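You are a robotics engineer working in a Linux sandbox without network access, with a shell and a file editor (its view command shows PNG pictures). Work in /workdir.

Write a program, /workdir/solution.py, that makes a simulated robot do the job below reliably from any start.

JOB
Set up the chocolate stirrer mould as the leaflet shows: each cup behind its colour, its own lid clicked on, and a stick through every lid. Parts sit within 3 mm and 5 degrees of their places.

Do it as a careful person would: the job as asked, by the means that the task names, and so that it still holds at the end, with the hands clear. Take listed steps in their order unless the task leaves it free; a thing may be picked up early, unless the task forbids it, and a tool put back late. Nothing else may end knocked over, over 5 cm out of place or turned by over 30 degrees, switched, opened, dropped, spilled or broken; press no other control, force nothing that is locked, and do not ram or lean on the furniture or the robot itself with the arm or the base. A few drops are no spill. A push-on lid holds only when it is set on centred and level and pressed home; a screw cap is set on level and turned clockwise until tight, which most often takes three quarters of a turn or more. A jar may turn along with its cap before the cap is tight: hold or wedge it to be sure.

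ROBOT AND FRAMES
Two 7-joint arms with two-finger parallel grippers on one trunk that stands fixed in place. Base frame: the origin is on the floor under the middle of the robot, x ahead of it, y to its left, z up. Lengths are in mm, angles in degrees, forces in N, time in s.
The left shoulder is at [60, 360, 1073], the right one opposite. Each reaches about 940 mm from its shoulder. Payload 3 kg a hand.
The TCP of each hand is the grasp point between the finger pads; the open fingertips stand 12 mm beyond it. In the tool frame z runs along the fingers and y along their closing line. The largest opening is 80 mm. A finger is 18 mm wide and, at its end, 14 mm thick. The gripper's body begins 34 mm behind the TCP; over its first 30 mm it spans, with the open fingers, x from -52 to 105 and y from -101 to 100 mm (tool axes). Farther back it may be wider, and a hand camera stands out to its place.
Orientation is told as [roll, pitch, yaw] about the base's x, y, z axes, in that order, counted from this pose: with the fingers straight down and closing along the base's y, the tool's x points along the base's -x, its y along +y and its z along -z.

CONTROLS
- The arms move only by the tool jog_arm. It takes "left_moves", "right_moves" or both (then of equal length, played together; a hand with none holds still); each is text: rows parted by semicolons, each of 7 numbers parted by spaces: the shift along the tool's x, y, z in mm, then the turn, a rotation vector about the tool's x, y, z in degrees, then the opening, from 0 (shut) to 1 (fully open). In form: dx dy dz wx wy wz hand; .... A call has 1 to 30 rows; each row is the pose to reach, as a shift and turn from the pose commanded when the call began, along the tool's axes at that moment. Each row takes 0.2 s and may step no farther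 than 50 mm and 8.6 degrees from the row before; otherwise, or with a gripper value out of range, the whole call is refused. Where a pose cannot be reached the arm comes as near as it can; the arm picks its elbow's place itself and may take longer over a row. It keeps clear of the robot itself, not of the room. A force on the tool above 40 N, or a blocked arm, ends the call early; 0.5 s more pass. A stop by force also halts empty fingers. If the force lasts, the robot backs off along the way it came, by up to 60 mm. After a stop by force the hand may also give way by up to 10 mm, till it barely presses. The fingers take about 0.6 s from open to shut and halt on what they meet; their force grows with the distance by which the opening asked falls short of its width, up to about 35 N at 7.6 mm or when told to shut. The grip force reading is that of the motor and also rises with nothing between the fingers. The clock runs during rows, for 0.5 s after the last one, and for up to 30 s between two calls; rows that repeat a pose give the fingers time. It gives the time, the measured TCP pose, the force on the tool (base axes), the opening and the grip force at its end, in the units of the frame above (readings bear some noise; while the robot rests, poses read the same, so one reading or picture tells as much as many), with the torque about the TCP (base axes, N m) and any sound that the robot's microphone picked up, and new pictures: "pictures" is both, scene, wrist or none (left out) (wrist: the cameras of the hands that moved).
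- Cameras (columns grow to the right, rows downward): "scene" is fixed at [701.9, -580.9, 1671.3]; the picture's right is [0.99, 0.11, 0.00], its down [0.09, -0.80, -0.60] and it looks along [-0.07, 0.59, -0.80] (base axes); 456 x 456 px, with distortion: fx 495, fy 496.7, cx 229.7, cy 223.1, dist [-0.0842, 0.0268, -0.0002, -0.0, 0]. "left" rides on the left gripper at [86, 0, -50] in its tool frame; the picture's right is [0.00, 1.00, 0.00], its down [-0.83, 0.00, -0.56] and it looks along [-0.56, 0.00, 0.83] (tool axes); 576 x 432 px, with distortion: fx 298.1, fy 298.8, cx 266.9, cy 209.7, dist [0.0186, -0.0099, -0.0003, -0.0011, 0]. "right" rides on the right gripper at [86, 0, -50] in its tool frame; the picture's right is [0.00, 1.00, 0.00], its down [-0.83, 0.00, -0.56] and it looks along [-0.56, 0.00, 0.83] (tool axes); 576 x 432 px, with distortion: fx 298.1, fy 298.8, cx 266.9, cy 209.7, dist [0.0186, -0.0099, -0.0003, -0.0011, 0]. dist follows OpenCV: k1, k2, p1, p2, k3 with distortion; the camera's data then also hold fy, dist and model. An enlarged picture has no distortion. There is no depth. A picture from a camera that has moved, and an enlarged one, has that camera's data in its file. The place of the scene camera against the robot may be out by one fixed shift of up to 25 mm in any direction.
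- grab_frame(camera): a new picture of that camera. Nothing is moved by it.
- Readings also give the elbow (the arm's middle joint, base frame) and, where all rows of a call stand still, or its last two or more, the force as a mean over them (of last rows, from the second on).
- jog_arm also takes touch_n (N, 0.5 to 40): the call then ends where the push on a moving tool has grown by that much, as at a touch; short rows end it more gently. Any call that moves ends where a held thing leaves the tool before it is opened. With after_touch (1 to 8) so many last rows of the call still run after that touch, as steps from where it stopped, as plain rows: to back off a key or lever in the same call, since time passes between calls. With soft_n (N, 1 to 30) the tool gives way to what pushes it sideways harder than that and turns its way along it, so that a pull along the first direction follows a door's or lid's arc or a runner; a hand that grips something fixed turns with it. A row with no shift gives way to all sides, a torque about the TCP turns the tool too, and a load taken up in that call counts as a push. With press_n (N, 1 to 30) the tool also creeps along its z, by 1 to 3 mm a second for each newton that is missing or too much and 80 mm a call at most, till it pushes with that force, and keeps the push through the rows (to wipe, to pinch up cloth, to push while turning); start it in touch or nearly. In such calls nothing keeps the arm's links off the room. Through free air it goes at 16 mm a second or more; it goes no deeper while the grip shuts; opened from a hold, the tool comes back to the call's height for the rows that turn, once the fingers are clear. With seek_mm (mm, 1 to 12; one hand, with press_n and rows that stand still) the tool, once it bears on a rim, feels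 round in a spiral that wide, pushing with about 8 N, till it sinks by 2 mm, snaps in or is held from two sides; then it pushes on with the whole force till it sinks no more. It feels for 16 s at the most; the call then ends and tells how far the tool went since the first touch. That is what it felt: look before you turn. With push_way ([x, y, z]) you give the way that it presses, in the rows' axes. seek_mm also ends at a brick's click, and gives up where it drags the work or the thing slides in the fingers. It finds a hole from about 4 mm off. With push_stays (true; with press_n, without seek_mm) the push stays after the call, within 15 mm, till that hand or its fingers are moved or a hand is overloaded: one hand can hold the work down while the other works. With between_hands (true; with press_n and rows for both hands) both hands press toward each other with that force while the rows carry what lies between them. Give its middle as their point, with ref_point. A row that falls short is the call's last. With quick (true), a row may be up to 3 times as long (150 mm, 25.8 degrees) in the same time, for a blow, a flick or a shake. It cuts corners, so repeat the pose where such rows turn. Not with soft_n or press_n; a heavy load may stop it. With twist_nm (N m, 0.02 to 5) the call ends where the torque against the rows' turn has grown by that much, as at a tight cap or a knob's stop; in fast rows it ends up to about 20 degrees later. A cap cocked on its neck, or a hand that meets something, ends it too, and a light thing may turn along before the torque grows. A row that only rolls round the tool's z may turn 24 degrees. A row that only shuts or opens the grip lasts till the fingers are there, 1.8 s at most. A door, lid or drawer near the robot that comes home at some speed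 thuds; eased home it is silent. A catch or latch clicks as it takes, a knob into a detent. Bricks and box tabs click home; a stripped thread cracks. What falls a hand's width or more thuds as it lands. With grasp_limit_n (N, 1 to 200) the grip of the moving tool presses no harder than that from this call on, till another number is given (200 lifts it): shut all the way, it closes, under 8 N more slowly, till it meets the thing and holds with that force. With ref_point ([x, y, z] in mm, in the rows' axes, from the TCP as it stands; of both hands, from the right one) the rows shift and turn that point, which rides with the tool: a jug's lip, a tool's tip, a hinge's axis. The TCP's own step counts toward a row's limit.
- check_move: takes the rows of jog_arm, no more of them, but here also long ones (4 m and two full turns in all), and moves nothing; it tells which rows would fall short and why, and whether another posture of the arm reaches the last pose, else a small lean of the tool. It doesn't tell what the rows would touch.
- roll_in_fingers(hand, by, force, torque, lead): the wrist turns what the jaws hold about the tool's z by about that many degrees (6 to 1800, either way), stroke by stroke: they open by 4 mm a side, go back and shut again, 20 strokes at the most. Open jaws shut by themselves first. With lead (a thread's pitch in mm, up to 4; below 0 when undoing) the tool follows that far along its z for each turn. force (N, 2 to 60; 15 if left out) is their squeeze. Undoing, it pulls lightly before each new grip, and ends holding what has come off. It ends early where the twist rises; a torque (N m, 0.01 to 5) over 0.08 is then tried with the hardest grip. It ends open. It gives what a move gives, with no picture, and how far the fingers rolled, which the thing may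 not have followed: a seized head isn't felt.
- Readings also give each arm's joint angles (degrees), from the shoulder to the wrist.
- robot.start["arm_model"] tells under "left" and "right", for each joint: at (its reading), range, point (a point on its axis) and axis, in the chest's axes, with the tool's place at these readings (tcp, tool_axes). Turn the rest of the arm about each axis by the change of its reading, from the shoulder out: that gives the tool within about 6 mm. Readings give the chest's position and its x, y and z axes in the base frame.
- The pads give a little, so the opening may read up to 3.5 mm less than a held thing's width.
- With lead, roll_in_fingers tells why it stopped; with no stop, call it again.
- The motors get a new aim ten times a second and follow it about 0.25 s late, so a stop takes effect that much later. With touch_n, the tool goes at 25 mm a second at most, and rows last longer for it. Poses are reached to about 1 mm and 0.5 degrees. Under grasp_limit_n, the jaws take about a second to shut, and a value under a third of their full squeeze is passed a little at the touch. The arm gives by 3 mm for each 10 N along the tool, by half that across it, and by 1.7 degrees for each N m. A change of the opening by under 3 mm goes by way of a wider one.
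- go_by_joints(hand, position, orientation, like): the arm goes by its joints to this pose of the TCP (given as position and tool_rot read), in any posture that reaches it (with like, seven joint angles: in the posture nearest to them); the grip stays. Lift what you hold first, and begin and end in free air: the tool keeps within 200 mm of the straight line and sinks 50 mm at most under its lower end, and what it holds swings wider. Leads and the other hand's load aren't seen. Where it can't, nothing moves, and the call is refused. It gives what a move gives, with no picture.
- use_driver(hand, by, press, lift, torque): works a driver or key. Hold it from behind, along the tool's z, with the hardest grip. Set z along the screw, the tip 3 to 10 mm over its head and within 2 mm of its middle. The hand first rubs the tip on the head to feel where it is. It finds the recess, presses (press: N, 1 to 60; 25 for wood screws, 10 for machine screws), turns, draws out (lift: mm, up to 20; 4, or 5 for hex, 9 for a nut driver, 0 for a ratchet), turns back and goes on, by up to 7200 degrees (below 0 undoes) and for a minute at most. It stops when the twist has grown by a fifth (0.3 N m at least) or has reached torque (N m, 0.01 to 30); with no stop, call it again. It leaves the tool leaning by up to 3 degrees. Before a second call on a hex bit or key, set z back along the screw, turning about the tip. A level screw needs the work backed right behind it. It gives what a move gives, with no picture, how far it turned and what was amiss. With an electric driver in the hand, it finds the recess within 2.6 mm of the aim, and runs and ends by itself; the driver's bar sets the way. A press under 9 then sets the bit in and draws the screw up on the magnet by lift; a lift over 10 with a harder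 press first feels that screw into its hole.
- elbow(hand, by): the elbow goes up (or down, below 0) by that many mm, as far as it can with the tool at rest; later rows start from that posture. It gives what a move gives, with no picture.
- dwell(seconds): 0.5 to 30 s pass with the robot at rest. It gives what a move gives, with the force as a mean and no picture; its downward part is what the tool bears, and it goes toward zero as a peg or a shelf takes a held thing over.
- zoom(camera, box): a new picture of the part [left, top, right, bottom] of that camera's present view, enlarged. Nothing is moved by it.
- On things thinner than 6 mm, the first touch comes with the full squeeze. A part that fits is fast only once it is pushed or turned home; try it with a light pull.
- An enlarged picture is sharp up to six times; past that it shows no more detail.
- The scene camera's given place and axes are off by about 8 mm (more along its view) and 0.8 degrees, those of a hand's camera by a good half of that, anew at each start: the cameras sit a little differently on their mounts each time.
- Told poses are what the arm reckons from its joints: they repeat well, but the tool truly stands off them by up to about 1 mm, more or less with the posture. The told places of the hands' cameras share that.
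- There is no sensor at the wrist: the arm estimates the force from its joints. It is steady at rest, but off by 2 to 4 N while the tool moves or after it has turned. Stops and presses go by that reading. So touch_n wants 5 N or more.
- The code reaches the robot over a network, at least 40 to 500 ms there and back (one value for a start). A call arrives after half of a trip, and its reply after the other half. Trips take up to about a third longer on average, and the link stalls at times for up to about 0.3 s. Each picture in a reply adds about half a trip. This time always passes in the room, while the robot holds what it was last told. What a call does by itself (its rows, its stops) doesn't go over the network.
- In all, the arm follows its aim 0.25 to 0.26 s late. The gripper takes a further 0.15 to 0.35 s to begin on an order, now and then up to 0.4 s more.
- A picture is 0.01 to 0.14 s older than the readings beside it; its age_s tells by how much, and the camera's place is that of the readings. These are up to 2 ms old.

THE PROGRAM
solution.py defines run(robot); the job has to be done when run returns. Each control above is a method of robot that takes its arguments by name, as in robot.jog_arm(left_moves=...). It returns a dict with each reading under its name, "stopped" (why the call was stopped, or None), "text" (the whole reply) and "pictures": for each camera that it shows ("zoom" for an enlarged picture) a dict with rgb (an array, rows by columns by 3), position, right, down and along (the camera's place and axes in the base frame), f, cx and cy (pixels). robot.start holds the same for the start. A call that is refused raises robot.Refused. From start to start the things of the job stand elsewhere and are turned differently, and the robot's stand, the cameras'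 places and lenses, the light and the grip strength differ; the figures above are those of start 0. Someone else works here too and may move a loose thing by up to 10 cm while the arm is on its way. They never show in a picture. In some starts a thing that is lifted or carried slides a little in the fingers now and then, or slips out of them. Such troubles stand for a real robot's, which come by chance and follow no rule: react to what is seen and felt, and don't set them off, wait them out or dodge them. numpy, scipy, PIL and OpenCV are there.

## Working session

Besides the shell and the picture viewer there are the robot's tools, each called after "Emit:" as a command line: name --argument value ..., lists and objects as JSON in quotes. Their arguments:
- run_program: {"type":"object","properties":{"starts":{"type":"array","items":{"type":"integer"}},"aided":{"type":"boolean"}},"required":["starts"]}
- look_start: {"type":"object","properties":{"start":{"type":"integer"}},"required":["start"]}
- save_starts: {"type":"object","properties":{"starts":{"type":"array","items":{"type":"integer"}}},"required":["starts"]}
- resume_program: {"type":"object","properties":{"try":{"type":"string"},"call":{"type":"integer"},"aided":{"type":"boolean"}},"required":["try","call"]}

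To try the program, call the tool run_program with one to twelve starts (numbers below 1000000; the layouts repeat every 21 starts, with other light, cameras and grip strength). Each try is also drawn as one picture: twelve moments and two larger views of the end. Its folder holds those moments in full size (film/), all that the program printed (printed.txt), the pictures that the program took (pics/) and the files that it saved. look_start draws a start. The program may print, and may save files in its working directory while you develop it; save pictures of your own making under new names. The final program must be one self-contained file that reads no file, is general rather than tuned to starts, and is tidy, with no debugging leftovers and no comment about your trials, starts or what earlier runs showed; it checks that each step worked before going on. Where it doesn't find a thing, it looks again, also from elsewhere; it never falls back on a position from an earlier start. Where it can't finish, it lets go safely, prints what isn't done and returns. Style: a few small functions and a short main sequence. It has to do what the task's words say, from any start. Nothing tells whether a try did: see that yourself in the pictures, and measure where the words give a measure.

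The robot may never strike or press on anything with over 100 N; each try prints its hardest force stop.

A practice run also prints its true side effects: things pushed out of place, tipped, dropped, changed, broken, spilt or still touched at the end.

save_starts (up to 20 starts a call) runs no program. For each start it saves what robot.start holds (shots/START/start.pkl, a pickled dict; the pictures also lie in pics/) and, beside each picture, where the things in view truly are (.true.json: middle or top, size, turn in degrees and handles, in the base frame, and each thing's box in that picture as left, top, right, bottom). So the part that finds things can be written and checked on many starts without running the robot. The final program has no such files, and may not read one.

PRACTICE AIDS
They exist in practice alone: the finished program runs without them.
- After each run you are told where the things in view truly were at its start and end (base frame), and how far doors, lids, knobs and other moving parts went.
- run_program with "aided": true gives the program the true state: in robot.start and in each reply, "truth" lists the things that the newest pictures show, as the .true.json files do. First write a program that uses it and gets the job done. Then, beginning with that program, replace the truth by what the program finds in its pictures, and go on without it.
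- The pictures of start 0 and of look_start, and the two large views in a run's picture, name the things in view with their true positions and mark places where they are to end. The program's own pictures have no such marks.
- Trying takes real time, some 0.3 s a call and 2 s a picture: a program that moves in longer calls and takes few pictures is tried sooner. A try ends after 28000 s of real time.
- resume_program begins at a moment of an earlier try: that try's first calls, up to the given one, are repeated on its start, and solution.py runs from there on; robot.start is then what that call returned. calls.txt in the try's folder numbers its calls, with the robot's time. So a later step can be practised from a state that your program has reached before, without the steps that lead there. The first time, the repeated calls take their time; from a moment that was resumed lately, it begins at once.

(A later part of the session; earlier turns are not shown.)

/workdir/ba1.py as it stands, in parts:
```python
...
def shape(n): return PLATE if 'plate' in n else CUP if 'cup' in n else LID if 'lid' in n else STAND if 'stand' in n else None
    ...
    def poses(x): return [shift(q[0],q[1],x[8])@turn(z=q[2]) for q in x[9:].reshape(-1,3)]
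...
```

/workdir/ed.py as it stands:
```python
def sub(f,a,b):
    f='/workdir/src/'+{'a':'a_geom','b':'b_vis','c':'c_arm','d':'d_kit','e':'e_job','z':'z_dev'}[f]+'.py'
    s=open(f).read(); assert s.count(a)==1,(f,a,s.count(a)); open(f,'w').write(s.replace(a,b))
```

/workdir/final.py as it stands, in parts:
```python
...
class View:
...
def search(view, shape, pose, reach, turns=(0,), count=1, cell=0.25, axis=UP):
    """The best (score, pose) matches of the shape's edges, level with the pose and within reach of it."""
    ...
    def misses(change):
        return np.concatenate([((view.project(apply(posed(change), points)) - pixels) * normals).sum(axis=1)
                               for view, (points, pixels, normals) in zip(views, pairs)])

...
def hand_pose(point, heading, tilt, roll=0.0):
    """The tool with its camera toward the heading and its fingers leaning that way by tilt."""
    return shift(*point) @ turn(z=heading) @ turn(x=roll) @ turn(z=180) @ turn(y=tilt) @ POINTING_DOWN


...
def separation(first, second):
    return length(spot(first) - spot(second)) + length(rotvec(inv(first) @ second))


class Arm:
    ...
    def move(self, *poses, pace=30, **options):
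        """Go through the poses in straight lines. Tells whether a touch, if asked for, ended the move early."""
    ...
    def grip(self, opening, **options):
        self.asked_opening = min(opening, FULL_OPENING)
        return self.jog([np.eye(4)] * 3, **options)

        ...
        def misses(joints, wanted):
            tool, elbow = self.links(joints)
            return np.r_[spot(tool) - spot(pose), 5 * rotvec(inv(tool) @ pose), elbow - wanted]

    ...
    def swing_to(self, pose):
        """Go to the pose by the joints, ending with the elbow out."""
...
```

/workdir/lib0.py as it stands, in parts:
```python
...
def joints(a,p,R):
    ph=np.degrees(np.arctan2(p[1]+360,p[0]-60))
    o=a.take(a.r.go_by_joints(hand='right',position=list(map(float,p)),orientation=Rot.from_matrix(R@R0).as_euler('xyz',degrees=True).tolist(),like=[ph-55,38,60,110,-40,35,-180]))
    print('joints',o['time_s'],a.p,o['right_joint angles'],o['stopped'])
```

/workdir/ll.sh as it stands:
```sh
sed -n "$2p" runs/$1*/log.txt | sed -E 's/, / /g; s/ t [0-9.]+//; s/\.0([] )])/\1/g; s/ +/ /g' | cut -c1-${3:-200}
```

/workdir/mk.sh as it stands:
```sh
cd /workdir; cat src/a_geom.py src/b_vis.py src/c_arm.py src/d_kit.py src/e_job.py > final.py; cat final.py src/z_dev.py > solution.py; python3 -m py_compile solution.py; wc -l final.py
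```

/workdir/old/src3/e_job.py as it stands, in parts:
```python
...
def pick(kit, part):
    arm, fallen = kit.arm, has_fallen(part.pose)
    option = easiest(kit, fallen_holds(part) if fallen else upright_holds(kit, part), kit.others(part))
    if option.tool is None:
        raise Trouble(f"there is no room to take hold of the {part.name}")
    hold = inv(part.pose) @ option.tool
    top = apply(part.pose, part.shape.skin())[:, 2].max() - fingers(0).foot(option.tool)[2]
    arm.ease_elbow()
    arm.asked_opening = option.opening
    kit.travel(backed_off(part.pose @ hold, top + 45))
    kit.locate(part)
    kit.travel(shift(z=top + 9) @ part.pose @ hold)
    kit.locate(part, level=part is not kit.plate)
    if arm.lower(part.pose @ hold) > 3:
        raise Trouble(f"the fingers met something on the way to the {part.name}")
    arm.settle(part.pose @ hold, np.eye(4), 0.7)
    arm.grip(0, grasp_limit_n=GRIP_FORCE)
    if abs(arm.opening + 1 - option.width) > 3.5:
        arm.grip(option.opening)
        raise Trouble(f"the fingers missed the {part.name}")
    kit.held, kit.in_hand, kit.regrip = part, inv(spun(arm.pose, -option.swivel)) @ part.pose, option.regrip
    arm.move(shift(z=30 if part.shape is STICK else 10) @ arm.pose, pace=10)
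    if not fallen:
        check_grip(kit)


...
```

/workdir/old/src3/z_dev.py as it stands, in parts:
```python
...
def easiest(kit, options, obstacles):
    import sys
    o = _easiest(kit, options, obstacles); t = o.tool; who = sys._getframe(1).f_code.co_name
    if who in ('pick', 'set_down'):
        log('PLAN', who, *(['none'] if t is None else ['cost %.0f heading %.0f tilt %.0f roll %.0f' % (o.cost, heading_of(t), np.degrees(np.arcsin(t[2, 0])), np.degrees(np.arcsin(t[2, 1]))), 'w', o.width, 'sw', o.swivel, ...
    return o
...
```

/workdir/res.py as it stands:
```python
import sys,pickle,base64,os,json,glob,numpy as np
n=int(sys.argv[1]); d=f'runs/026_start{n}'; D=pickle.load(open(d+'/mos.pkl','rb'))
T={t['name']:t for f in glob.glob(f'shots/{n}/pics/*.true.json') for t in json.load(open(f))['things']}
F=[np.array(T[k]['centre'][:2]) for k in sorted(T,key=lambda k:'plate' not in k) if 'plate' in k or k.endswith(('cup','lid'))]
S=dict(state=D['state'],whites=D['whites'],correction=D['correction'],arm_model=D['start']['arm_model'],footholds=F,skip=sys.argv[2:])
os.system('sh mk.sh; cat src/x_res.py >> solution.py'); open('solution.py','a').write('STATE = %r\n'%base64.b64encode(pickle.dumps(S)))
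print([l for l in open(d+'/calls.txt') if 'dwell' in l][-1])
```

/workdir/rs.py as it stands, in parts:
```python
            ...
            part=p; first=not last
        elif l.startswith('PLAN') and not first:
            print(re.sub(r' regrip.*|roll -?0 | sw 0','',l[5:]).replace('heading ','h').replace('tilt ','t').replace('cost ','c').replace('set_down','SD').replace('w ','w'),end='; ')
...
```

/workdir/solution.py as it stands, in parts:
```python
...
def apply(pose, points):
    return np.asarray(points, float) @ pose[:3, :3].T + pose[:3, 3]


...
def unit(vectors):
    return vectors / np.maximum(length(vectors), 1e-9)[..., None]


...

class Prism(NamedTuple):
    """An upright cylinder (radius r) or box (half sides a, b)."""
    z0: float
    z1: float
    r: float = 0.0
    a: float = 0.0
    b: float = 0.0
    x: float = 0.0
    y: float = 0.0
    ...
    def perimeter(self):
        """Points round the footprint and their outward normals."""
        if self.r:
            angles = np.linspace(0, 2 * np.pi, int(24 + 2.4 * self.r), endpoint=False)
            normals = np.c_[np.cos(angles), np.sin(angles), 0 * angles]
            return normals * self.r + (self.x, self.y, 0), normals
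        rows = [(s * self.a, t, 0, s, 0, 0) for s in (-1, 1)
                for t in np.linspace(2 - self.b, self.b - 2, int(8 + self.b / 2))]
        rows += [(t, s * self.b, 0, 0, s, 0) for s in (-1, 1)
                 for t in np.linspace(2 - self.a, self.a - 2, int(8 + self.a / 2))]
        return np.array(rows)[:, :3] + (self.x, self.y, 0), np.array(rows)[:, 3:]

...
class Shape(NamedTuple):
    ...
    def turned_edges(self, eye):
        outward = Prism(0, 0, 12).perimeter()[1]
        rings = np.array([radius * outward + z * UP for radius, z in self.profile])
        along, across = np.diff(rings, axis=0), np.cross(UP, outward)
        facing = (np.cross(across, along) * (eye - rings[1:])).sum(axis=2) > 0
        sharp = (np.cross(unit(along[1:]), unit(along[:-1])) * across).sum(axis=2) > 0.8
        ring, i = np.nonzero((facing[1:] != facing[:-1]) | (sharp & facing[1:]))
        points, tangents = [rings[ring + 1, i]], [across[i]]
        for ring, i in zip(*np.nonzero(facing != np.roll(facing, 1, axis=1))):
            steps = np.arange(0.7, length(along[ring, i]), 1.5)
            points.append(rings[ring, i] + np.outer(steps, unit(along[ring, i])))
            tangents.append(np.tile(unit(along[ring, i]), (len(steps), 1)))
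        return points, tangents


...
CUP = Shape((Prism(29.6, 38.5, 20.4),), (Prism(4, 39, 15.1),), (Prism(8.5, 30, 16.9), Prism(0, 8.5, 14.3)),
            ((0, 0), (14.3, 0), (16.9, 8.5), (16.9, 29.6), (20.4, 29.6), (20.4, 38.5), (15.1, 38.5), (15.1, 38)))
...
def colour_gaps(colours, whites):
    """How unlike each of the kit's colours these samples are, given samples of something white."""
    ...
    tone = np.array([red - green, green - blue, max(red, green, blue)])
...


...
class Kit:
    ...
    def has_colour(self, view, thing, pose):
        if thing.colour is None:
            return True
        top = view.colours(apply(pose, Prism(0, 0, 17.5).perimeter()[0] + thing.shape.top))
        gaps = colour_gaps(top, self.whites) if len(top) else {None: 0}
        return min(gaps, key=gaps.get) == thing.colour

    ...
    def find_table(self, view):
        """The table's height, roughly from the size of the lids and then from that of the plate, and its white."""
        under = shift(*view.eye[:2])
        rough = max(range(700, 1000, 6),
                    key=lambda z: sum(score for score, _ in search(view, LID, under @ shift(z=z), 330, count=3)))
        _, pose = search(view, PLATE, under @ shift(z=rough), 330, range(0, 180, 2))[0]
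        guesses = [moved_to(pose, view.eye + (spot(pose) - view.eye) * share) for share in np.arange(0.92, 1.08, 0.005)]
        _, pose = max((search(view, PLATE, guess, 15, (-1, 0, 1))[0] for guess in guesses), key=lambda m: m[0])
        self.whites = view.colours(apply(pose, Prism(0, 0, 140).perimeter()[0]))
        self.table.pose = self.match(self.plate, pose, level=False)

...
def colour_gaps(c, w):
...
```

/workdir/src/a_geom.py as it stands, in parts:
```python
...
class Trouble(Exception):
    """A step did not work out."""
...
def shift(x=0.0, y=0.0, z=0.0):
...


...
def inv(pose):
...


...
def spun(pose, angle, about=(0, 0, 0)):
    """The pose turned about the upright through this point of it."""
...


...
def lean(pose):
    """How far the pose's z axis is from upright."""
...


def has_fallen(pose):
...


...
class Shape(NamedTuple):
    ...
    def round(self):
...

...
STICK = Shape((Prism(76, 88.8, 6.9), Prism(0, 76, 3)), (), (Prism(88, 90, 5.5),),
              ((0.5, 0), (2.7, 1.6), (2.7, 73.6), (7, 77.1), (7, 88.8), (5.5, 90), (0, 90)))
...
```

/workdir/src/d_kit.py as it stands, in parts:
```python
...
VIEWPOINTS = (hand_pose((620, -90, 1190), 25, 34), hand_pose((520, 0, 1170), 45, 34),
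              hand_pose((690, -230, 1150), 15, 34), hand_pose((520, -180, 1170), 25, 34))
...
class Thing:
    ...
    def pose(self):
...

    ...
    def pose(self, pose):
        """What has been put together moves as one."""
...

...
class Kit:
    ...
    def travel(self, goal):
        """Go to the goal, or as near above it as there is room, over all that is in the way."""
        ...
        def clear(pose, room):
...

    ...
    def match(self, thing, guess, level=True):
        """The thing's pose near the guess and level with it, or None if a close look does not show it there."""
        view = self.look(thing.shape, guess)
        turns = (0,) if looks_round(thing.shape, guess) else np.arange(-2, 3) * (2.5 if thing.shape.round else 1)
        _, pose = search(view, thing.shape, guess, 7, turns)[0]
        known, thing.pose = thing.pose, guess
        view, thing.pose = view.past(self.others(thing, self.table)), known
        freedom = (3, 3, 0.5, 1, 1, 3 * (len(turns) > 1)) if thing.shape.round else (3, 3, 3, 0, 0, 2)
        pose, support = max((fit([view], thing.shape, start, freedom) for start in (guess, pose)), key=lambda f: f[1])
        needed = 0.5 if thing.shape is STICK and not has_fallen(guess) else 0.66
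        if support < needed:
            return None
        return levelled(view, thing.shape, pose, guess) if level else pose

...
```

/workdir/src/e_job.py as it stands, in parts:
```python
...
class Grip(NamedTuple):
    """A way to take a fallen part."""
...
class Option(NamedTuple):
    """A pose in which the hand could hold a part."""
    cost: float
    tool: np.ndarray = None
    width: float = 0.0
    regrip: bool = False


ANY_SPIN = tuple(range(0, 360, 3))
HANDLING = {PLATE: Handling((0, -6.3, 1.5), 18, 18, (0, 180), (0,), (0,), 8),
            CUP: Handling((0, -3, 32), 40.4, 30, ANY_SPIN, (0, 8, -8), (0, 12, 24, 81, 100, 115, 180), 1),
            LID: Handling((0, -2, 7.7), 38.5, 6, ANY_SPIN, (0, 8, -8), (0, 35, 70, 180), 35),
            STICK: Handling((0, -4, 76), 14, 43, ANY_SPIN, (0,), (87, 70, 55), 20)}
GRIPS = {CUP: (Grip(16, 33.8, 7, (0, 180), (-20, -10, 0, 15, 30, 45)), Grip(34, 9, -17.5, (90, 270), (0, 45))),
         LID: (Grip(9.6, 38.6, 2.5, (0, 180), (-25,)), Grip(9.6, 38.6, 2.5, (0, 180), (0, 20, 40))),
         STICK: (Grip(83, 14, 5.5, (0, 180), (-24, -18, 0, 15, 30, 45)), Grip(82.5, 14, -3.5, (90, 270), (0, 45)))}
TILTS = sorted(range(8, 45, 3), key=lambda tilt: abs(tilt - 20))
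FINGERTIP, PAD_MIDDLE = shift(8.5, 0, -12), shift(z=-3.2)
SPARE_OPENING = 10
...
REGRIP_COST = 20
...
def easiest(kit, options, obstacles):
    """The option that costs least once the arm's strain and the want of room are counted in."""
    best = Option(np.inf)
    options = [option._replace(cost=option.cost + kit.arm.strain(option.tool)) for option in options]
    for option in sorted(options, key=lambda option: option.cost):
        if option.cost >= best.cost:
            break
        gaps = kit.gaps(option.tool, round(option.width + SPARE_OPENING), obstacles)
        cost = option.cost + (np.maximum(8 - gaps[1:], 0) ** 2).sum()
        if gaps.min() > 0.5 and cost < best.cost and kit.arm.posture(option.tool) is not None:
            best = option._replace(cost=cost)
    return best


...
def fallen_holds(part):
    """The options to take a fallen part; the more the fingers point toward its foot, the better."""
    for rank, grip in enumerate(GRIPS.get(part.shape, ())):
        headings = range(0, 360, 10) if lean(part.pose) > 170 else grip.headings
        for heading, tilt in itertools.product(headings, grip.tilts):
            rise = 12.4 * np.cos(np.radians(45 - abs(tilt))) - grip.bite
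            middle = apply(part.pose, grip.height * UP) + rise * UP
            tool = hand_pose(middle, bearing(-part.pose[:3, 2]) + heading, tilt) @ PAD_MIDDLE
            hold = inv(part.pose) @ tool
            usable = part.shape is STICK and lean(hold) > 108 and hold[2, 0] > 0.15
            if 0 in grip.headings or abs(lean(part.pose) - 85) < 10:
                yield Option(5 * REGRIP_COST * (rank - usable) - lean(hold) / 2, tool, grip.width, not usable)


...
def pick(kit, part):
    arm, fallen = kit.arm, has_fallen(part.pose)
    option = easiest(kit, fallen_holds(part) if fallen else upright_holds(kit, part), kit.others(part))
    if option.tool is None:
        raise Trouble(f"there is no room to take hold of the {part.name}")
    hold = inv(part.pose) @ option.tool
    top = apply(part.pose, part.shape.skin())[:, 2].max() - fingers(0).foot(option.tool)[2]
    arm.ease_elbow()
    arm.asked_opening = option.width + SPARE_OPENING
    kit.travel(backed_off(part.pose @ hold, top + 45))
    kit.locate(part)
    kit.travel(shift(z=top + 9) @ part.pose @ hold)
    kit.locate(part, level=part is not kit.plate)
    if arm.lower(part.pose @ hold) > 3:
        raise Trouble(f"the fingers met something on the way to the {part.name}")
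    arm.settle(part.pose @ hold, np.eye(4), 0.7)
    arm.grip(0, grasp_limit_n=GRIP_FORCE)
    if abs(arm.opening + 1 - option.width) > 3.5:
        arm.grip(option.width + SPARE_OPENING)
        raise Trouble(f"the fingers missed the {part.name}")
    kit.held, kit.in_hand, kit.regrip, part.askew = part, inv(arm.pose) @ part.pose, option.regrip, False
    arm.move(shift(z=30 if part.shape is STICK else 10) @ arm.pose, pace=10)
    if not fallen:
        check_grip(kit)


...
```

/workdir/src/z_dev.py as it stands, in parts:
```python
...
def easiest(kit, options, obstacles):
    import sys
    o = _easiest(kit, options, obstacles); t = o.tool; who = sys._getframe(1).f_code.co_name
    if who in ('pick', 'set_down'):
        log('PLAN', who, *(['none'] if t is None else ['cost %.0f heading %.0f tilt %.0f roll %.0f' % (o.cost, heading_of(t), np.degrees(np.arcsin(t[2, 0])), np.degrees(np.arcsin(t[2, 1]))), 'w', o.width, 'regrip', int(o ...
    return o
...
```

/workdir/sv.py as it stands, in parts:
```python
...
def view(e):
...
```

```bash
cd /workdir && python3 - <<'E'
from ed import sub
sub('c','''    def picture(self, points=None):''','''    def unfold_wrist(self):
        """A wrist that has folded backward would soon reach its stop: go home by the joints."""
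        if self.joints[5] < 0:
            self.move(shift(z=max(1040 - self.pose[2, 3], 0)) @ self.pose)
            self.swing_to(HOME)

    def picture(self, points=None):''')
sub('c','''def backed_off(tool''','''HOME = hand_pose((620, -90, 1190), 25, 34)


def backed_off(tool''')
sub('d','''VIEWPOINTS = (hand_pose((620, -90, 1190), 25, 34), hand_pose((520, 0, 1170), 45, 34),
              hand_pose((690, -230, 1150), 15, 34), hand_pose((520, -180, 1170), 25, 34))''','''VIEWPOINTS = (HOME, hand_pose((520, 0, 1170), 45, 34), hand_pose((690, -230, 1150), 15, 34),
              hand_pose((520, -180, 1170), 25, 34))''')
sub('d','''        while not clear(goal, 3):''','''        self.arm.unfold_wrist()
        while not clear(goal, 3):''')
sub('d','''        for askew, viewpoint in itertools.product((False, True), VIEWPOINTS):
            self.travel(backed_off(self.arm.pose, max(1080 - self.arm.pose[2, 3], 0)))
''','''        if self.arm.pose[2, 3] < 1040:
            self.travel(backed_off(self.arm.pose, 1070 - self.arm.pose[2, 3]))
        for askew, viewpoint in itertools.product((False, True), VIEWPOINTS):
''')
sub('e','right.swing_to(VIEWPOINTS[0])','right.swing_to(HOME)')
sub('e','kit.travel(VIEWPOINTS[0])','kit.travel(HOME)')
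sub('c','''            path = path[np.flatnonzero(misses < misses.min() + 3)[-1] + 1:]
        if separation(self.pose, poses[-1]) > 20:
            raise Trouble("the arm fell short of a pose")
        return False
''','''            if misses.min() > 20:
                raise Trouble("the arm fell short of a pose")
            path = path[np.flatnonzero(misses < misses.min() + 3)[-1] + 1:]
        return False
''')
E
python3 res.py 6
```

```text
1229 final.py
282 335.1 s dwell
```

Emit:
resume_program --try "026_start6" --call 282 --aided true

```text
start 6: the program ran to its end; ended at 1786 s after 899 calls; force stops 0; side effects: none; picture: runs/029_start6/film.png
truly, at the start (base frame, mm): mould stand middle [681.0, -16.0, 878.0], turned -40.0 degrees; four-hole plate middle [639.0, -99.0, 855.0], turned -44.0 degrees; brown mould cup middle [523.0, -139.0, 869.0], turned -42.0 degrees; wooden stirrer stick middle [512.0, 110.0, 901.0], turned -70.0 degrees; cream mould cup middle [412.0, 41.0, 869.0], turned -45.0 degrees; wooden stirrer stick middle [528.0, 65.0, 901.0], turned -70.0 degrees; orange mould cup middle [576.0, -177.0, 869.0], turned -39.0 degrees; wooden stirrer stick middle [470.0, 95.0, 901.0], turned -70.0 degrees; green mould cup middle [482.0, -91.0, 869.0], turned -53.0 degrees; wooden stirrer stick middle [487.0, 50.0, 901.0], turned -70.0 degrees; brown mould lid middle [763.0, -232.0, 857.0], turned -55.0 degrees; cream mould lid middle [832.0, -142.0, 857.0], turned -13.0 degrees; orange mould lid middle [653.0, -234.0, 857.0], turned 44.0 degrees; green mould lid middle [695.0, -282.0, 857.0], turned -46.0 degrees; leaflet middle [792.0, 94.0, 983.0], turned -45.0 degrees; stick block middle [499.0, 80.0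, 864.0], turned -70.0 degrees
truly, at the end (base frame, mm): mould stand middle [681.0, -16.0, 878.0], turned -40.0 degrees; four-hole plate middle [680.0, -16.0, 895.0], turned -40.0 degrees; brown mould cup middle [625.0, 32.0, 889.0], turned -109.0 degrees; wooden stirrer stick middle [622.0, -118.0, 855.0], turned -141.0 degrees; cream mould cup middle [661.0, 0.0, 889.0], turned -105.0 degrees; wooden stirrer stick middle [537.0, 116.0, 855.0], turned 3.0 degrees; orange mould cup middle [699.0, -30.0, 889.0], turned 36.0 degrees; wooden stirrer stick middle [734.0, -62.0, 919.0], turned -168.0 degrees; green mould cup middle [734.0, -62.0, 889.0], turned -77.0 degrees; wooden stirrer stick middle [625.0, 32.0, 919.0], turned -79.0 degrees; brown mould lid middle [625.0, 32.0, 910.0], turned -76.0 degrees; cream mould lid middle [661.0, 0.0, 910.0], turned -35.0 degrees; orange mould lid middle [699.0, -30.0, 910.0], turned -47.0 degrees; green mould lid middle [734.0, -62.0, 910.0], turned -42.0 degrees; leaflet middle [792.0, 94.0, 983.0], turned -45.0 degrees; stick block middle [499.0, 80.0, 864.0], turned -70.0 degrees
Setback: the cream lid is not where it was expected
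Setback: the stick for the orange lid is not where it was expected
Setback: the stick for the orange lid is not where it was expected
Setback: the stick for the orange lid is not where it was expected
Setback: stopped in row 3 (right hand): the held thing left the tool; the commanded pose i
Setback: stopped in row 3 (right hand): the held thing left the tool; the commanded pose i
Setback: stopped in row 3 (right hand): the held thing left the tool; the commanded pose i
```

```bash
cd /workdir && sed -i 's/ and not first:/ and (not first or "regrip 1" in l or "tilt -" in l):/' rs.py; python3 rs.py '029*'
```

```text
== runs/029_start6
green cup: pick c35 h60 t41 roll -8 w40.4; @561 -95 869 0 0 pick c0 h27 t20 w40.4; 
orange cup: 
cream cup: 
brown cup: 
green lid: 
orange lid: 
cream lid: pick c21 h15 t20 roll -8 w38.5; @587 -95 859 0 14 pick c2 h27 t20 w38.5; 541:!the cream lid is not where it was expected @587 -95 859 0 14; @587 -95 859 0 14 pick c2 h28 t34 roll 2 w38.5; 
brown lid: 
stick green : pick c-132 h-120 t-24 w14; 
stick orange: pick c125 h-172 t0 w14; 752:!the stick for the orange lid is not where it was @; @ pick c127 h-173 t0 w14; @ pick c124 h-173 t0 w14; 791:!GAVE UP stick for the orange lid @; 
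stick cream : pick c54 h25 t45 w14; 807:!stopped in row 3 (right hand): the held thing le @620 -112 855 0 87; @620 -112 855 0 87 pick c54 h25 t45 w14; @621 -116 855 0 87 pick c54 h25 t45 w14; 863:!GAVE UP stick for the cream lid @622 -118 855 0 87; 
stick brown : 
```

```bash
cd /workdir && sh ll.sh 029 708,752 | sed -E 's/ q \[[^]]*\]//' | cut -c1-150; sh ll.sh 029 794,807 | sed -E 's/ q \[[^]]*\]//' | cut -c1-150
```

```text
 #723 jog [651 -173.1 867.2] [-0.2 -24 60.6] F [1.9 0.7 0.2] op 23.9 {'touch_n': 10} 
 #724 jog [651.3 -173.3 866.1] [-0.2 -24 60.1] F [1.7 1.6 0.2] op 23.9 
 #726 jog [651.3 -173.2 866.1] [-0.2 -24 60.1] F [1.3 1 -0.3] op 13.3 {'grasp_limit_n': 12} 
 #727 jog [650.8 -173.2 895.9] [-0.2 -24 60.1] F [1.1 -0.7 -1.2] op 13.3 
 TRUTH stick [(667 -145 885 0 87)]
> put cpu 563
 #728 jog [685.1 -81.7 1022.3] [-1.1 62.9 -157.9] F [0 -1 -1.8] op 12.9 
 TRUTH stick [(707 -72 989 0 16)]
 #729 jog [683.8 -82.8 1021.8] [-1.1 62.8 -158.1] F [0.6 -0.4 -0.5] op 12.9 
 TRUTH stick [(706 -74 988 0 16)]
 TRUTH stick [(706 -73 988 0 16)]
 match v251 LID [733.8 -62.1 903. ] d [-0.3 -0.8 -0.4] lean 0.9 su 0.84/0.84 n2
 check_grip v252 STICK [717.1 -68.8 943.7] d [25.6 10.8 6.7] lean 15.4 su 0.98/0.04 n14
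 #733 jog [721.7 -67.1 1011.7] [-0.3 47.7 -157.3] F [-1.2 0.6 0.7] op 13.1 
 TRUTH stick [(735 -62 973 0 1)]
 check_grip v253 STICK [735.1 -62. 926.7] d [-0.1 -0.2 -0. ] lean 0.4 su 1.00/1.00 n1
 #736 jog [720.7 -67.3 1004.7] [-0.6 47.3 -157.6] F [0 0.5 1.3] op 13.1 
 TRUTH stick [(734 -62 966 0 1)]
 #738 jog [720.6 -67.1 1003.6] [-0.6 47.3 -157.5] F [0.4 0.2 1.2] op 13.1 
 TRUTH stick [(734 -62 965 0 1)]
 #740 jog [721.5 -67.1 1004.5] [-0.6 47.3 -157.6] F [-0.7 1 -0.7] op 13.1 
 TRUTH stick [(735 -62 966 0 1)]
 #742 jog [721 -67.1 1004.2] [-0.6 47.3 -157.5] F [0 -0.4 -1.7] op 13.1 
 #744 jog [720.8 -67.4 959] [-0.1 47.2 -156.9] F [-1.1 -0.6 2.7] op 13.1 {'touch_n': 10} 
 TRUTH stick [(734 -62 920 0 1)]
 TRUTH green cup [(734 -62 889 0 0)]
 TRUTH green lid [(734 -62 910 0 0)]
> let_go cpu 563
 #745 jog [720.8 -67.4 959.2] [-0.1 47.2 -156.9] F [-1.5 0.3 2.6] op 21.1 
 TRUTH stick [(734 -62 919 0 0)]
 #746 jog [720.6 -68.6 983.7] [-0.1 47.1 -156.9] F [1.4 -0.4 -2] op 21.1 
 #747 jog [679.6 -85.6 998.5] [-0.1 47.2 -156.9] F [0.6 3 2.3] op 21.1 
 match v254 STICK [734.9 -62.2 874.1] d [ 1.1 -0.1 -0.2] lean 0.7 su 1.00/1.00 n2
HOME stick for the green lid [ 0.2 -0.2 0. ] lean 0.0
HOME stick for the green lid [ 0.2 -0.2 0. ] lean 0.0
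HOME stick for the green lid [ 0.2 -0.2 0. ] lean 0.0
HOME stick for the green lid [ 0.2 -0.2 0. ] lean 0.0
HOME stick for the green lid [ 0.2 -0.2 0. ] lean 0.0
> pick stick for the orange lid cpu 564
PLAN pick cost 125 heading -172 tilt 0 roll 0 w 14 regrip 1 gaps [ 3.8 10.6 12. ]
 #750 jog [679 -85.4 1058.9] [-0.1 47 -156.9] F [0.9 2 2.1] op 21.1 
 #751 go_ [679.9 -85.9 1059.2] [0.2 47 -156.5] F [-0.1 -0.3 -0.2] op 21.1 
 #752 jog [594.8 114 946.4] [0.1 7.9 41.8] F [-0.5 -0.8 0.2] op 24.1 
 #753 jog [575.3 155.1 921] [0.2 -0.1 7.6] F [0.6 -1.1 1] op 24.1 
 match v255 STICK [546.5 73.4 853.1] d [4.7 5.7 0.1] lean 87.3 su 0.62/0.14 n2
 #788 jog [612.3 -46.2 1142.3] [-0.1 28 170.3] F [-0.2 1.4 0.2] op 24.1 
 #789 jog [619.6 -90.2 1190.7] [0.2 34 -155.1] F [-1 0.3 1.2] op 24.1 
> pick stick for the cream lid cpu 572
PLAN pick cost 54 heading 25 tilt 45 roll 0 w 14 regrip 1 gaps [10.6 12. 12. ]
 #790 jog [557.7 -98.5 924.3] [-0.2 44.9 -155.3] F [0.7 1.9 2.4] op 24.1 
 match v270 STICK [ 637.3 -152.1 853.1] d [1.4 1.8 0.1] lean 87.4 su 0.93/0.73 n2
 #793 jog [600.5 -78.5 888] [-0.2 44.9 -155.3] F [-0.8 0.8 1.5] op 24.1 
 match v271 STICK [ 638.2 -151.7 853. ] d [ 0.9 0.4 -0. ] lean 87.7 su 0.73/0.72 n2
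 #796 jog [601.2 -78.3 875.8] [-0.2 45 -154.8] F [1 0.3 1.8] op 24.1 {'touch_n': 10} 
 #797 jog [600.8 -77.6 875.5] [0.6 45.1 -154.7] F [0.2 0.9 0.9] op 24.1 
 #799 jog [601.7 -77.5 876.1] [-0.2 45 -154.8] F [0.6 1.7 0.9] op 24.1 
 #801 jog [601.1 -77.8 875.7] [0.1 45 -154.7] F [1.3 2.1 1.4] op 14.2 {'grasp_limit_n': 12} 
 #802 jog [600.9 -77.6 889.1] [-0.1 45 -154.8] F [-0.4 1.3 0.7] op 0 {'stopped': 'stopped in row 3 (right hand): the held thing left the tool; the com
 TRUTH stick [(620 -112 855 0 87)]
```

```bash
cd /workdir && grep -n "match v2[56][0-9] STICK" runs/029*/log.txt | cut -c1-120; python3 sv.py '029*' 3 252 255 263
```

```text
707:    match v250 STICK [ 691.1 -102.9  854.5] d [-0.2  0.2  1.4] lean 87.7 su 0.78/0.78 n2
740:    match v254 STICK [734.9 -62.2 874.1] d [ 1.1 -0.1 -0.2] lean 0.7 su 1.00/1.00 n2
752:    match v255 STICK [546.5  73.4 853.1] d [4.7 5.7 0.1] lean 87.3 su 0.62/0.14 n2
760:    match v259 STICK [542.   66.9 853.1] d [ 0.3 -0.9  0.1] lean 85.3 su 0.79/0.79 n2
761:    match v260 STICK [ 636.  -154.   853.1] d [ 0.2 -0.4  0.1] lean 87.1 su 0.92/0.92 n2
762:    match v261 STICK [485.2  47.  856.2] d [-0.3 -0.7 -0. ] lean 0.6 su 0.80/0.80 n2
771:    match v262 STICK [546.7  73.5 853. ] d [5.2 6.  0. ] lean 87.4 su 0.59/0.20 n2
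779:    match v266 STICK [542.5  67.  853.1] d [ 1.  -0.4  0.1] lean 85.2 su 0.71/0.70 n2
780:    match v267 STICK [ 636.  -153.9  853.1] d [-0.   0.1  0. ] lean 87.1 su 0.92/0.92 n2
781:    match v268 STICK [485.4  47.  856.2] d [-0.5 -0.3 -0. ] lean 0.5 su 0.80/0.80 n2
790:    match v269 STICK [546.5  73.5 853. ] d [4.4 5.9 0. ] lean 87.3 su 0.61/0.25 n2
```

View /workdir/pics/m1.png

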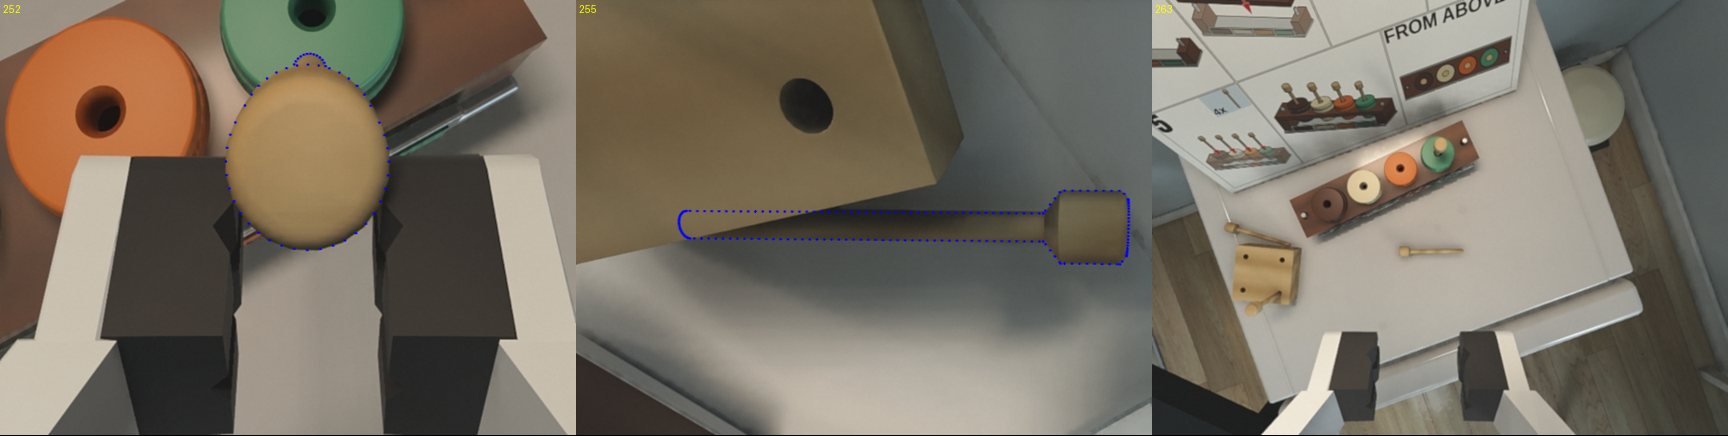

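```bash
cd /workdir && python3 - <<'E'
from ed import sub
sub('d','needed = 0.5 if thing.shape is STICK and not has_fallen(guess) else 0.66','needed = 0.5 if thing.shape is STICK and (known is not None or not has_fallen(guess)) else 0.66')
sub('d','search(view, thing.shape, guess, 7, turns)','search(view, thing.shape, guess, 9, turns)')
sub('e','''    regrip: bool = False

''','''    regrip: bool = False
    swivel: float = 0.0     # how far the closing fingers will turn the part

    @property
    def opening(self):
        return round(self.width + SPARE_OPENING + 24 * np.tan(np.radians(abs(self.swivel))))

''')
sub('e','round(option.width + SPARE_OPENING), obstacles)','option.opening, obstacles)')
sub('e','arm.asked_opening = option.width + SPARE_OPENING','arm.asked_opening = option.opening')
sub('e','arm.grip(option.width + SPARE_OPENING)','arm.grip(option.opening)')
sub('e','''    kit.held, kit.in_hand, kit.regrip, part.askew = part, inv(arm.pose) @ part.pose, option.regrip, False
''','''    kit.held, kit.in_hand = part, inv(spun(arm.pose, -option.swivel)) @ part.pose
    kit.regrip, part.askew = option.regrip, False
''')
sub('e','''         STICK: (Grip(83, 14, 5.5, (0, 180), (-24, -18, 0, 15, 30, 45)), Grip(82.5, 14, -3.5, (90, 270), (0, 45)))}''',
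'''         STICK: (Grip(83, 14, 5.5, (0, 180), (-24, -18, 0, 15, 30, 45)),
                 Grip(42, 6, 3.7, (-60, -30, 0, 30, 60, 120, 150, 180, 210, 240), (0, 20)))}''')
sub('e','''            if 0 in grip.headings or abs(lean(part.pose) - 85) < 10:
                yield Option(5 * REGRIP_COST * (rank - usable) - lean(hold) / 2, tool, grip.width, not usable)
''','''            swivel = (heading + 90) % 180 - 90 if part.shape is STICK else 0
            cost = 5 * REGRIP_COST * (rank - usable) + (abs(swivel) - lean(hold)) / 2
            if 0 in grip.headings or abs(lean(part.pose) - 85) < 10:
                yield Option(cost, tool, grip.width, not usable, swivel)
''')
sub('e','usable = part.shape is STICK and lean(hold)','usable = part.shape is STICK and rank == 0 and lean(hold)')
sub('z',"round(o.width + 10)","o.opening")
sub('z',"'w', o.width, ","'w', o.width, 'sw', int(o.swivel), ")
E
python3 res.py 4
```

```text
1238 final.py
270 355.5 s dwell
```

Emit:
resume_program --try "026_start4" --call 270 --aided true

```text
start 4: the program ran to its end; ended at 1336 s after 541 calls; force stops 0; side effects: none; picture: runs/030_start4/film.png
truly, at the start (base frame, mm): mould stand middle [707.0, 12.0, 878.0], turned -48.0 degrees; four-hole plate middle [653.0, -54.0, 855.0], turned -45.0 degrees; brown mould cup middle [560.0, -83.0, 869.0], turned -62.0 degrees; wooden stirrer stick middle [561.0, 159.0, 901.0], turned -51.0 degrees; cream mould cup middle [490.0, 71.0, 869.0], turned -19.0 degrees; wooden stirrer stick middle [591.0, 122.0, 901.0], turned -51.0 degrees; orange mould cup middle [599.0, -143.0, 869.0], turned -53.0 degrees; wooden stirrer stick middle [527.0, 132.0, 901.0], turned -51.0 degrees; green mould cup middle [511.0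, -6.0, 869.0], turned -38.0 degrees; wooden stirrer stick middle [557.0, 94.0, 901.0], turned -51.0 degrees; brown mould lid middle [793.0, -214.0, 857.0], turned -47.0 degrees; cream mould lid middle [835.0, -131.0, 857.0], turned -33.0 degrees; orange mould lid middle [670.0, -155.0, 857.0], turned -43.0 degrees; green mould lid middle [698.0, -219.0, 857.0], turned -16.0 degrees; stick block middle [559.0, 127.0, 864.0], turned -51.0 degrees; leaflet middle [833.0, 115.0, 983.0], turned -46.0 degrees
truly, at the end (base frame, mm): mould stand middle [707.0, 12.0, 878.0], turned -48.0 degrees; four-hole plate middle [707.0, 13.0, 895.0], turned -48.0 degrees; brown mould cup middle [589.0, 66.0, 868.0], turned 84.0 degrees; wooden stirrer stick middle [714.0, 65.0, 855.0], turned 35.0 degrees; cream mould cup middle [691.0, 30.0, 889.0], turned 24.0 degrees; wooden stirrer stick middle [609.0, 169.0, 855.0], turned -2.0 degrees; orange mould cup middle [716.0, -84.0, 868.0], turned 160.0 degrees; wooden stirrer stick middle [754.0, -41.0, 919.0], turned 33.0 degrees; green mould cup middle [754.0, -41.0, 889.0], turned -84.0 degrees; wooden stirrer stick middle [557.0, 94.0, 901.0], turned -51.0 degrees; brown mould lid middle [793.0, -214.0, 857.0], turned -47.0 degrees; cream mould lid middle [691.0, 30.0, 910.0], turned 9.0 degrees; orange mould lid middle [670.0, -155.0, 857.0], turned -43.0 degrees; green mould lid middle [754.0, -41.0, 910.0], turned -6.0 degrees; leaflet middle [833.0, 115.0, 983.0], turned -46.0 degrees; stick block middle [559.0, 126.0, 864.0], turned -51.0 degrees
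Setback: the fingers met something on the way to the brown cup
Setback: the fingers met something on the way to the brown cup
Setback: the fingers met something on the way to the brown cup
Setback: there is no room to take hold of the stick for the cream lid
Setback: there is no room to take hold of the stick for the cream lid
Setback: there is no room to take hold of the stick for the cream lid
```

```bash
cd /workdir && python3 rs.py '030*'
```

```text
== runs/030_start4127:!could not find the orange cup @; 
green cup: 
cream cup: pick c-43 h25 t45 w33.8; SD c5 h15 t-24 w40.4; @565 -89 869 0 0 pick c0 h27 t20 w40.4; 
brown cup: pick c25 h-107 t-20 w33.8; 268:!the fingers met something on the way to the brow @; @ pick c43 h-107 t-20 w33.8; @ pick c35 h-107 t-20 w33.8; 332:!GAVE UP brown cup @; 
green lid: 
cream lid: 
stick green : pick c-104 h-165 t-24 w14; 
stick cream : 484:!there is no room to take hold of the stick for t @; @ @ 516:!GAVE UP stick for the cream lid @; 
```

```bash
cd /workdir && sh ll.sh 030 1,127 | grep "CUP \[ *7[0-4].* -[5-9][0-9]" | cut -c1-110;  sh ll.sh 030 254,268 | sed -E 's/ q \[[^]]*\]//' | cut -c1-220
```

```text
 match v9 CUP [708.1 -84. 849.8] d [-1.5 0.5 0. ] lean 0 su 0.34/0.32 n2
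 match v15 CUP [719.9 -68. 865. ] d [ 0. -0.5 -0.1] lean 80.9 su 0.84/0.84 n2
 match v29 CUP [723.5 -81. 888.4] d [1.3 2.7 0. ] lean 178.8 su 0.38/0.15 n2
 match v34 CUP [710.8 -81.8 888.3] d [-7.3 -3.7 0. ] lean 179.4 su 0.30/0.19 n2
 match_askew v37 CUP [749.1 -56. 898.3] d [-2.7 2.5 -1.7] lean 1 su 0.95/0.95 n6
 match_askew v39 CUP [748.9 -56.1 897.9] d [-12.3 -6.2 7.6] lean 0.7 su 0.96/0.96 n6
 match_askew v43 CUP [748.7 -55.7 898.4] d [-13.7 0.5 8.1] lean 0.2 su 0.96/0.95 n6
 match_askew v57 CUP [713.3 -70.5 868.1] d [ 1.6 -0.7 -4.3] lean 70.8 su 0.46/0.46 n6
 match_askew v66 CUP [702.7 -80.6 885.9] d [ 2.5 -2.8 -0.9] lean 17.9 su 0.36/0.36 n6
 match_askew v72 CUP [711.1 -74.7 930.1] d [ 15.6 -9.8 -29.3] lean 161.5 su 0.37/0.34 n6
 match_askew v90 CUP [716.5 -71.2 869.1] d [ 7.7 3.6 -14.5] lean 76.9 su 0.43/0.43 n6
HOME cream cup [ 0.1 -0.5 0. ] lean 0.0
HOME cream cup [ 0.1 -0.5 0. ] lean 0.0
HOME cream cup [ 0.1 -0.5 0. ] lean 0.0
HOME cream cup [ 0.1 -0.5 0. ] lean 0.0
> pick brown cup cpu 383
PLAN pick cost 25 heading -107 tilt -20 roll 0 w 33.8 sw 0 regrip 1 gaps [0.9 4.2 9.7]
 #335 jog [728.9 -42 950.2] [0.2 -20.1 72.5] F [0 -1.1 -0.9] op 43.8 
 match v129 CUP [722.5 -63. 866.2] d [2.4 5.1 1.1] lean 81.9 su 0.96/0.21 n2
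 #338 jog [716.6 -78.6 914.1] [0.2 -20.1 72.5] F [-0.1 -3.1 0.5] op 43.8 
 match v130 CUP [722.5 -63.2 865.9] d [-0.1 -0.4 0.8] lean 81.9 su 0.98/0.98 n2
 #341 jog [717.6 -78.8 909.5] [-0.5 -20.3 72.9] F [-0.8 1.1 -0.2] op 43.8 {'touch_n': 10} {'stopped': 'stopped in row 6 (right hand): the force on the tool changed by as mu
 TRUTH four-hole plate [(708 12 895 -48 0)]
 TRUTH green cup [(755 -42 889 0 0)]
 #342 jog [717.4 -78.7 910.7] [-0.3 -20.3 72.8] F [-0.1 -0.2 -0.3] op 43.8 
 #343 jog [718.2 -78.9 909.6] [-0.2 -20.2 73.1] F [-0.5 0.7 -1] op 43.8 {'touch_n': 10} {'stopped': 'stopped in row 4 (right hand): the force on the tool changed by as much
```

```bash
cd /workdir && python3 - <<'E'
from ed import sub
sub('d','''        top = view.colours(apply(pose, Prism(0, 0, 17.5).perimeter()[0] + thing.shape.top))
        gaps = colour_gaps(top, self.whites) if len(top) else {None: 0}
''','''        points = circle(9) + thing.shape.top / 2 if has_fallen(pose) else circle(17.5) + thing.shape.top
        colours = view.colours(apply(pose, points))
        gaps = colour_gaps(colours, self.whites) if len(colours) else {None: 0}
''')
sub('d','Prism(0, 0, 140).perimeter()[0]','circle(140)')
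sub('a','outward = Prism(0, 0, 12).perimeter()[1]','outward = unit(circle(12))')
sub('a','''            angles = np.linspace(0, 2 * np.pi, int(24 + 2.4 * self.r), endpoint=False)
            normals = np.c_[np.cos(angles), np.sin(angles), 0 * angles]
            return normals * self.r + (self.x, self.y, 0), normals
''','''            return circle(self.r) + (self.x, self.y, 0), unit(circle(self.r))
''')
sub('a','''class Prism(NamedTuple):''','''def circle(radius):
    angles = np.linspace(0, 2 * np.pi, int(24 + 2.4 * radius), endpoint=False)
    return radius * np.c_[np.cos(angles), np.sin(angles), 0 * angles]


class Prism(NamedTuple):''')
sub('e','cost = 5 * REGRIP_COST * (rank - usable) + (abs(swivel) - lean(hold)) / 2','cost = 50 * rank - 100 * usable + (abs(swivel) - lean(hold)) / 2')
E
python3 res.py 4 "stick for the green lid" "stick for the orange lid" "stick for the cream lid"; cat >> solution.py <<'E'
_inst = install
def install(kit, part):
    if part.shape is CUP: _inst(kit, part)
E
```

```text
1242 final.py
270 355.5 s dwell
```

Emit:
resume_program --try "026_start4" --call 270 --aided true

```text
start 4: the program ran to its end; ended at 835 s after 299 calls; force stops 0; side effects: none; picture: runs/031_start4/film.png
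truly, at the start (base frame, mm): mould stand middle [707.0, 12.0, 878.0], turned -48.0 degrees; four-hole plate middle [653.0, -54.0, 855.0], turned -45.0 degrees; brown mould cup middle [560.0, -83.0, 869.0], turned -62.0 degrees; wooden stirrer stick middle [561.0, 159.0, 901.0], turned -51.0 degrees; cream mould cup middle [490.0, 71.0, 869.0], turned -19.0 degrees; wooden stirrer stick middle [591.0, 122.0, 901.0], turned -51.0 degrees; orange mould cup middle [599.0, -143.0, 869.0], turned -53.0 degrees; wooden stirrer stick middle [527.0, 132.0, 901.0], turned -51.0 degrees; green mould cup middle [511.0, -6.0, 869.0], turned -38.0 degrees; wooden stirrer stick middle [557.0, 94.0, 901.0], turned -51.0 degrees; brown mould lid middle [793.0, -214.0, 857.0], turned -47.0 degrees; cream mould lid middle [835.0, -131.0, 857.0], turned -33.0 degrees; orange mould lid middle [670.0, -155.0, 857.0], turned -43.0 degrees; green mould lid middle [698.0, -219.0, 857.0], turned -16.0 degrees; stick block middle [559.0, 127.0, 864.0], turned -51.0 degrees; leaflet middle [833.0, 115.0, 983.0], turned -46.0 degrees
truly, at the end (base frame, mm): mould stand middle [707.0, 12.0, 878.0], turned -48.0 degrees; four-hole plate middle [707.0, 11.0, 895.0], turned -48.0 degrees; brown mould cup middle [589.0, 66.0, 868.0], turned 84.0 degrees; wooden stirrer stick middle [714.0, 65.0, 855.0], turned 35.0 degrees; cream mould cup middle [691.0, 29.0, 889.0], turned -9.0 degrees; wooden stirrer stick middle [609.0, 169.0, 855.0], turned -2.0 degrees; orange mould cup middle [722.0, -7.0, 889.0], turned -122.0 degrees; wooden stirrer stick middle [604.0, 13.0, 855.0], turned -95.0 degrees; green mould cup middle [754.0, -43.0, 889.0], turned -87.0 degrees; wooden stirrer stick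 middle [557.0, 94.0, 901.0], turned -51.0 degrees; brown mould lid middle [793.0, -214.0, 857.0], turned -47.0 degrees; cream mould lid middle [835.0, -131.0, 857.0], turned -33.0 degrees; orange mould lid middle [670.0, -155.0, 857.0], turned -43.0 degrees; green mould lid middle [698.0, -219.0, 857.0], turned -16.0 degrees; leaflet middle [833.0, 115.0, 983.0], turned -46.0 degrees; stick block middle [559.0, 126.0, 864.0], turned -51.0 degrees
Setback: there is no room to take hold of the brown cup
Setback: there is no room to take hold of the brown cup
Setback: there is no room to take hold of the brown cup
```

```bash
cd /workdir && python3 rs.py '031*'
```

```text
== runs/031_start4
green cup: 
orange cup: pick c2 h-17 t0 w9; @580 -112 868 0 81 pick c-50 h-66 t-20 w33.8; SD none; SD c5 h24 t49 w40.4; @575 -115 869 0 0 pick c2 h24 t20 w40.4; 
cream cup: pick c-72 h25 t45 w33.8; SD c5 h15 t-24 w40.4; @589 -109 869 0 0 pick c3 h24 t20 w40.4; 
brown cup: 292:!there is no room to take hold of the brown cup @; @ @ 324:!GAVE UP brown cup @; 
```

```bash
cd /workdir && python3 res.py 7; cat >> solution.py <<'E'
_inst = install
def install(kit, part):
    if part.shape is not STICK: _inst(kit, part)
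E
```

```text
1242 final.py
336 456.2 s dwell
```

Emit:
resume_program --try "026_start7" --call 336 --aided true

```text
start 7: the program ran to its end; ended at 1242 s after 382 calls; force stops 0; side effects: sm lid3 on the floor; picture: runs/032_start7/film.png
truly, at the start (base frame, mm): mould stand middle [753.0, -5.0, 878.0], turned -47.0 degrees; four-hole plate middle [666.0, -46.0, 855.0], turned -43.0 degrees; brown mould cup middle [583.0, -77.0, 869.0], turned -44.0 degrees; wooden stirrer stick middle [601.0, 171.0, 901.0], turned -61.0 degrees; cream mould cup middle [467.0, 34.0, 869.0], turned -107.0 degrees; wooden stirrer stick middle [624.0, 129.0, 901.0], turned -61.0 degrees; orange mould cup middle [640.0, -126.0, 869.0], turned -48.0 degrees; wooden stirrer stick middle [562.0, 149.0, 901.0], turned -61.0 degrees; green mould cup middle [523.0, -18.0, 869.0], turned -29.0 degrees; wooden stirrer stick middle [586.0, 107.0, 901.0], turned -61.0 degrees; brown mould lid middle [793.0, -180.0, 857.0], turned -51.0 degrees; cream mould lid middle [899.0, -123.0, 857.0], turned -38.0 degrees; orange mould lid middle [686.0, -174.0, 857.0], turned -49.0 degrees; green mould lid middle [745.0, -272.0, 857.0], turned 168.0 degrees; leaflet middle [816.0, 148.0, 983.0], turned -46.0 degrees; stick block middle [593.0, 139.0, 864.0], turned -61.0 degrees
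truly, at the end (base frame, mm): mould stand middle [753.0, -5.0, 878.0], turned -47.0 degrees; four-hole plate middle [753.0, -5.0, 895.0], turned -47.0 degrees; brown mould cup middle [704.0, 47.0, 889.0], turned -88.0 degrees; wooden stirrer stick middle [601.0, 171.0, 901.0], turned -61.0 degrees; cream mould cup middle [736.0, 12.0, 889.0], turned -169.0 degrees; wooden stirrer stick middle [624.0, 129.0, 901.0], turned -61.0 degrees; orange mould cup middle [769.0, -22.0, 889.0], turned -86.0 degrees; wooden stirrer stick middle [562.0, 149.0, 901.0], turned -61.0 degrees; green mould cup middle [802.0, -58.0, 889.0], turned -66.0 degrees; wooden stirrer stick middle [586.0, 107.0, 901.0], turned -61.0 degrees; brown mould lid middle [704.0, 47.0, 910.0], turned -154.0 degrees; cream mould lid middle [723.0, 9.0, 916.0], turned -12.0 degrees; orange mould lid middle [769.0, -22.0, 910.0], turned -72.0 degrees; green mould lid middle [182.0, -186.0, 7.0], turned -146.0 degrees; leaflet middle [816.0, 148.0, 983.0], turned -46.0 degrees; stick block middle [593.0, 139.0, 864.0], turned -61.0 degrees
Setback: the cream lid is not where it was expected
Setback: the cream lid is not where it was expected
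Setback: the cream lid is not where it was expected
```

```bash
cd /workdir && python3 rs.py '032*'; grep -n "match_askew" runs/032*/log.txt | awk '{split($(NF-1),a,"/"); if (a[1]>0.5) print}' | cut -c1-130; python3 res.py 1
```

```text
== runs/032_start777:!could not find the green lid @; 
orange lid: 
cream lid: pick c32 h-10 t17 roll -8 w38.5; 143:!the cream lid is not where it was expected @; @ @ 236:!GAVE UP cream lid @; 
brown lid: 
26:    match_askew v23 LID [797.8 -59.  915.1] d [ 2.5  5.3 22.7] lean 27.5 su 0.53/0.47 n6
29:    match_askew v25 LID [798.7 -61.7 884.3] d [  8.    0.6 -15.1] lean 26.1 su 0.57/0.50 n6
32:    match_askew v27 LID [825.6 -52.9 861.2] d [  5.2   9.5 -12.2] lean 68.7 su 0.52/0.44 n6
41:    match_askew v33 LID [766.7 -30.9 885.7] d [  2.6   2.1 -10.2] lean 21.6 su 0.61/0.41 n6
44:    match_askew v35 LID [701.3  38.9 902.3] d [-0.3 -3.6  2.1] lean 23.4 su 0.75/0.61 n6
47:    match_askew v37 LID [793.3 -20.2 848.6] d [  4.1   1.5 -10.6] lean 56.1 su 0.52/0.48 n6
67:    match_askew v51 LID [794.5 -71.7 905.8] d [ -8.3 -16.4  -4.3] lean 23.2 su 0.52/0.51 n6
70:    match_askew v53 LID [796.4 -67.8 894.2] d [ 0.8  1.  -0.8] lean 21.7 su 0.53/0.53 n6
166:    match_askew v86 LID [699.8  37.9 906.2] d [-1.4 -5.2  5.9] lean 24.3 su 0.79/0.60 n6
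169:    match_askew v88 LID [817.  -60.8 873.4] d [ 22.1  -0.6 -16.1] lean 56.9 su 0.51/0.47 n6
213:    match_askew v116 LID [700.3  37.4 906.3] d [-1.9 -4.9  6.1] lean 24.4 su 0.83/0.64 n6
248:    match_askew v129 LID [701.5  38.7 906.9] d [-1.1 -1.   0.9] lean 22.8 su 0.92/0.92 n6
252:    match_askew v131 LID [701.4  38.7 907. ] d [-0.7 -0.   0.4] lean 23.6 su 0.83/0.82 n6
1242 final.py
283 332.6 s dwell
```

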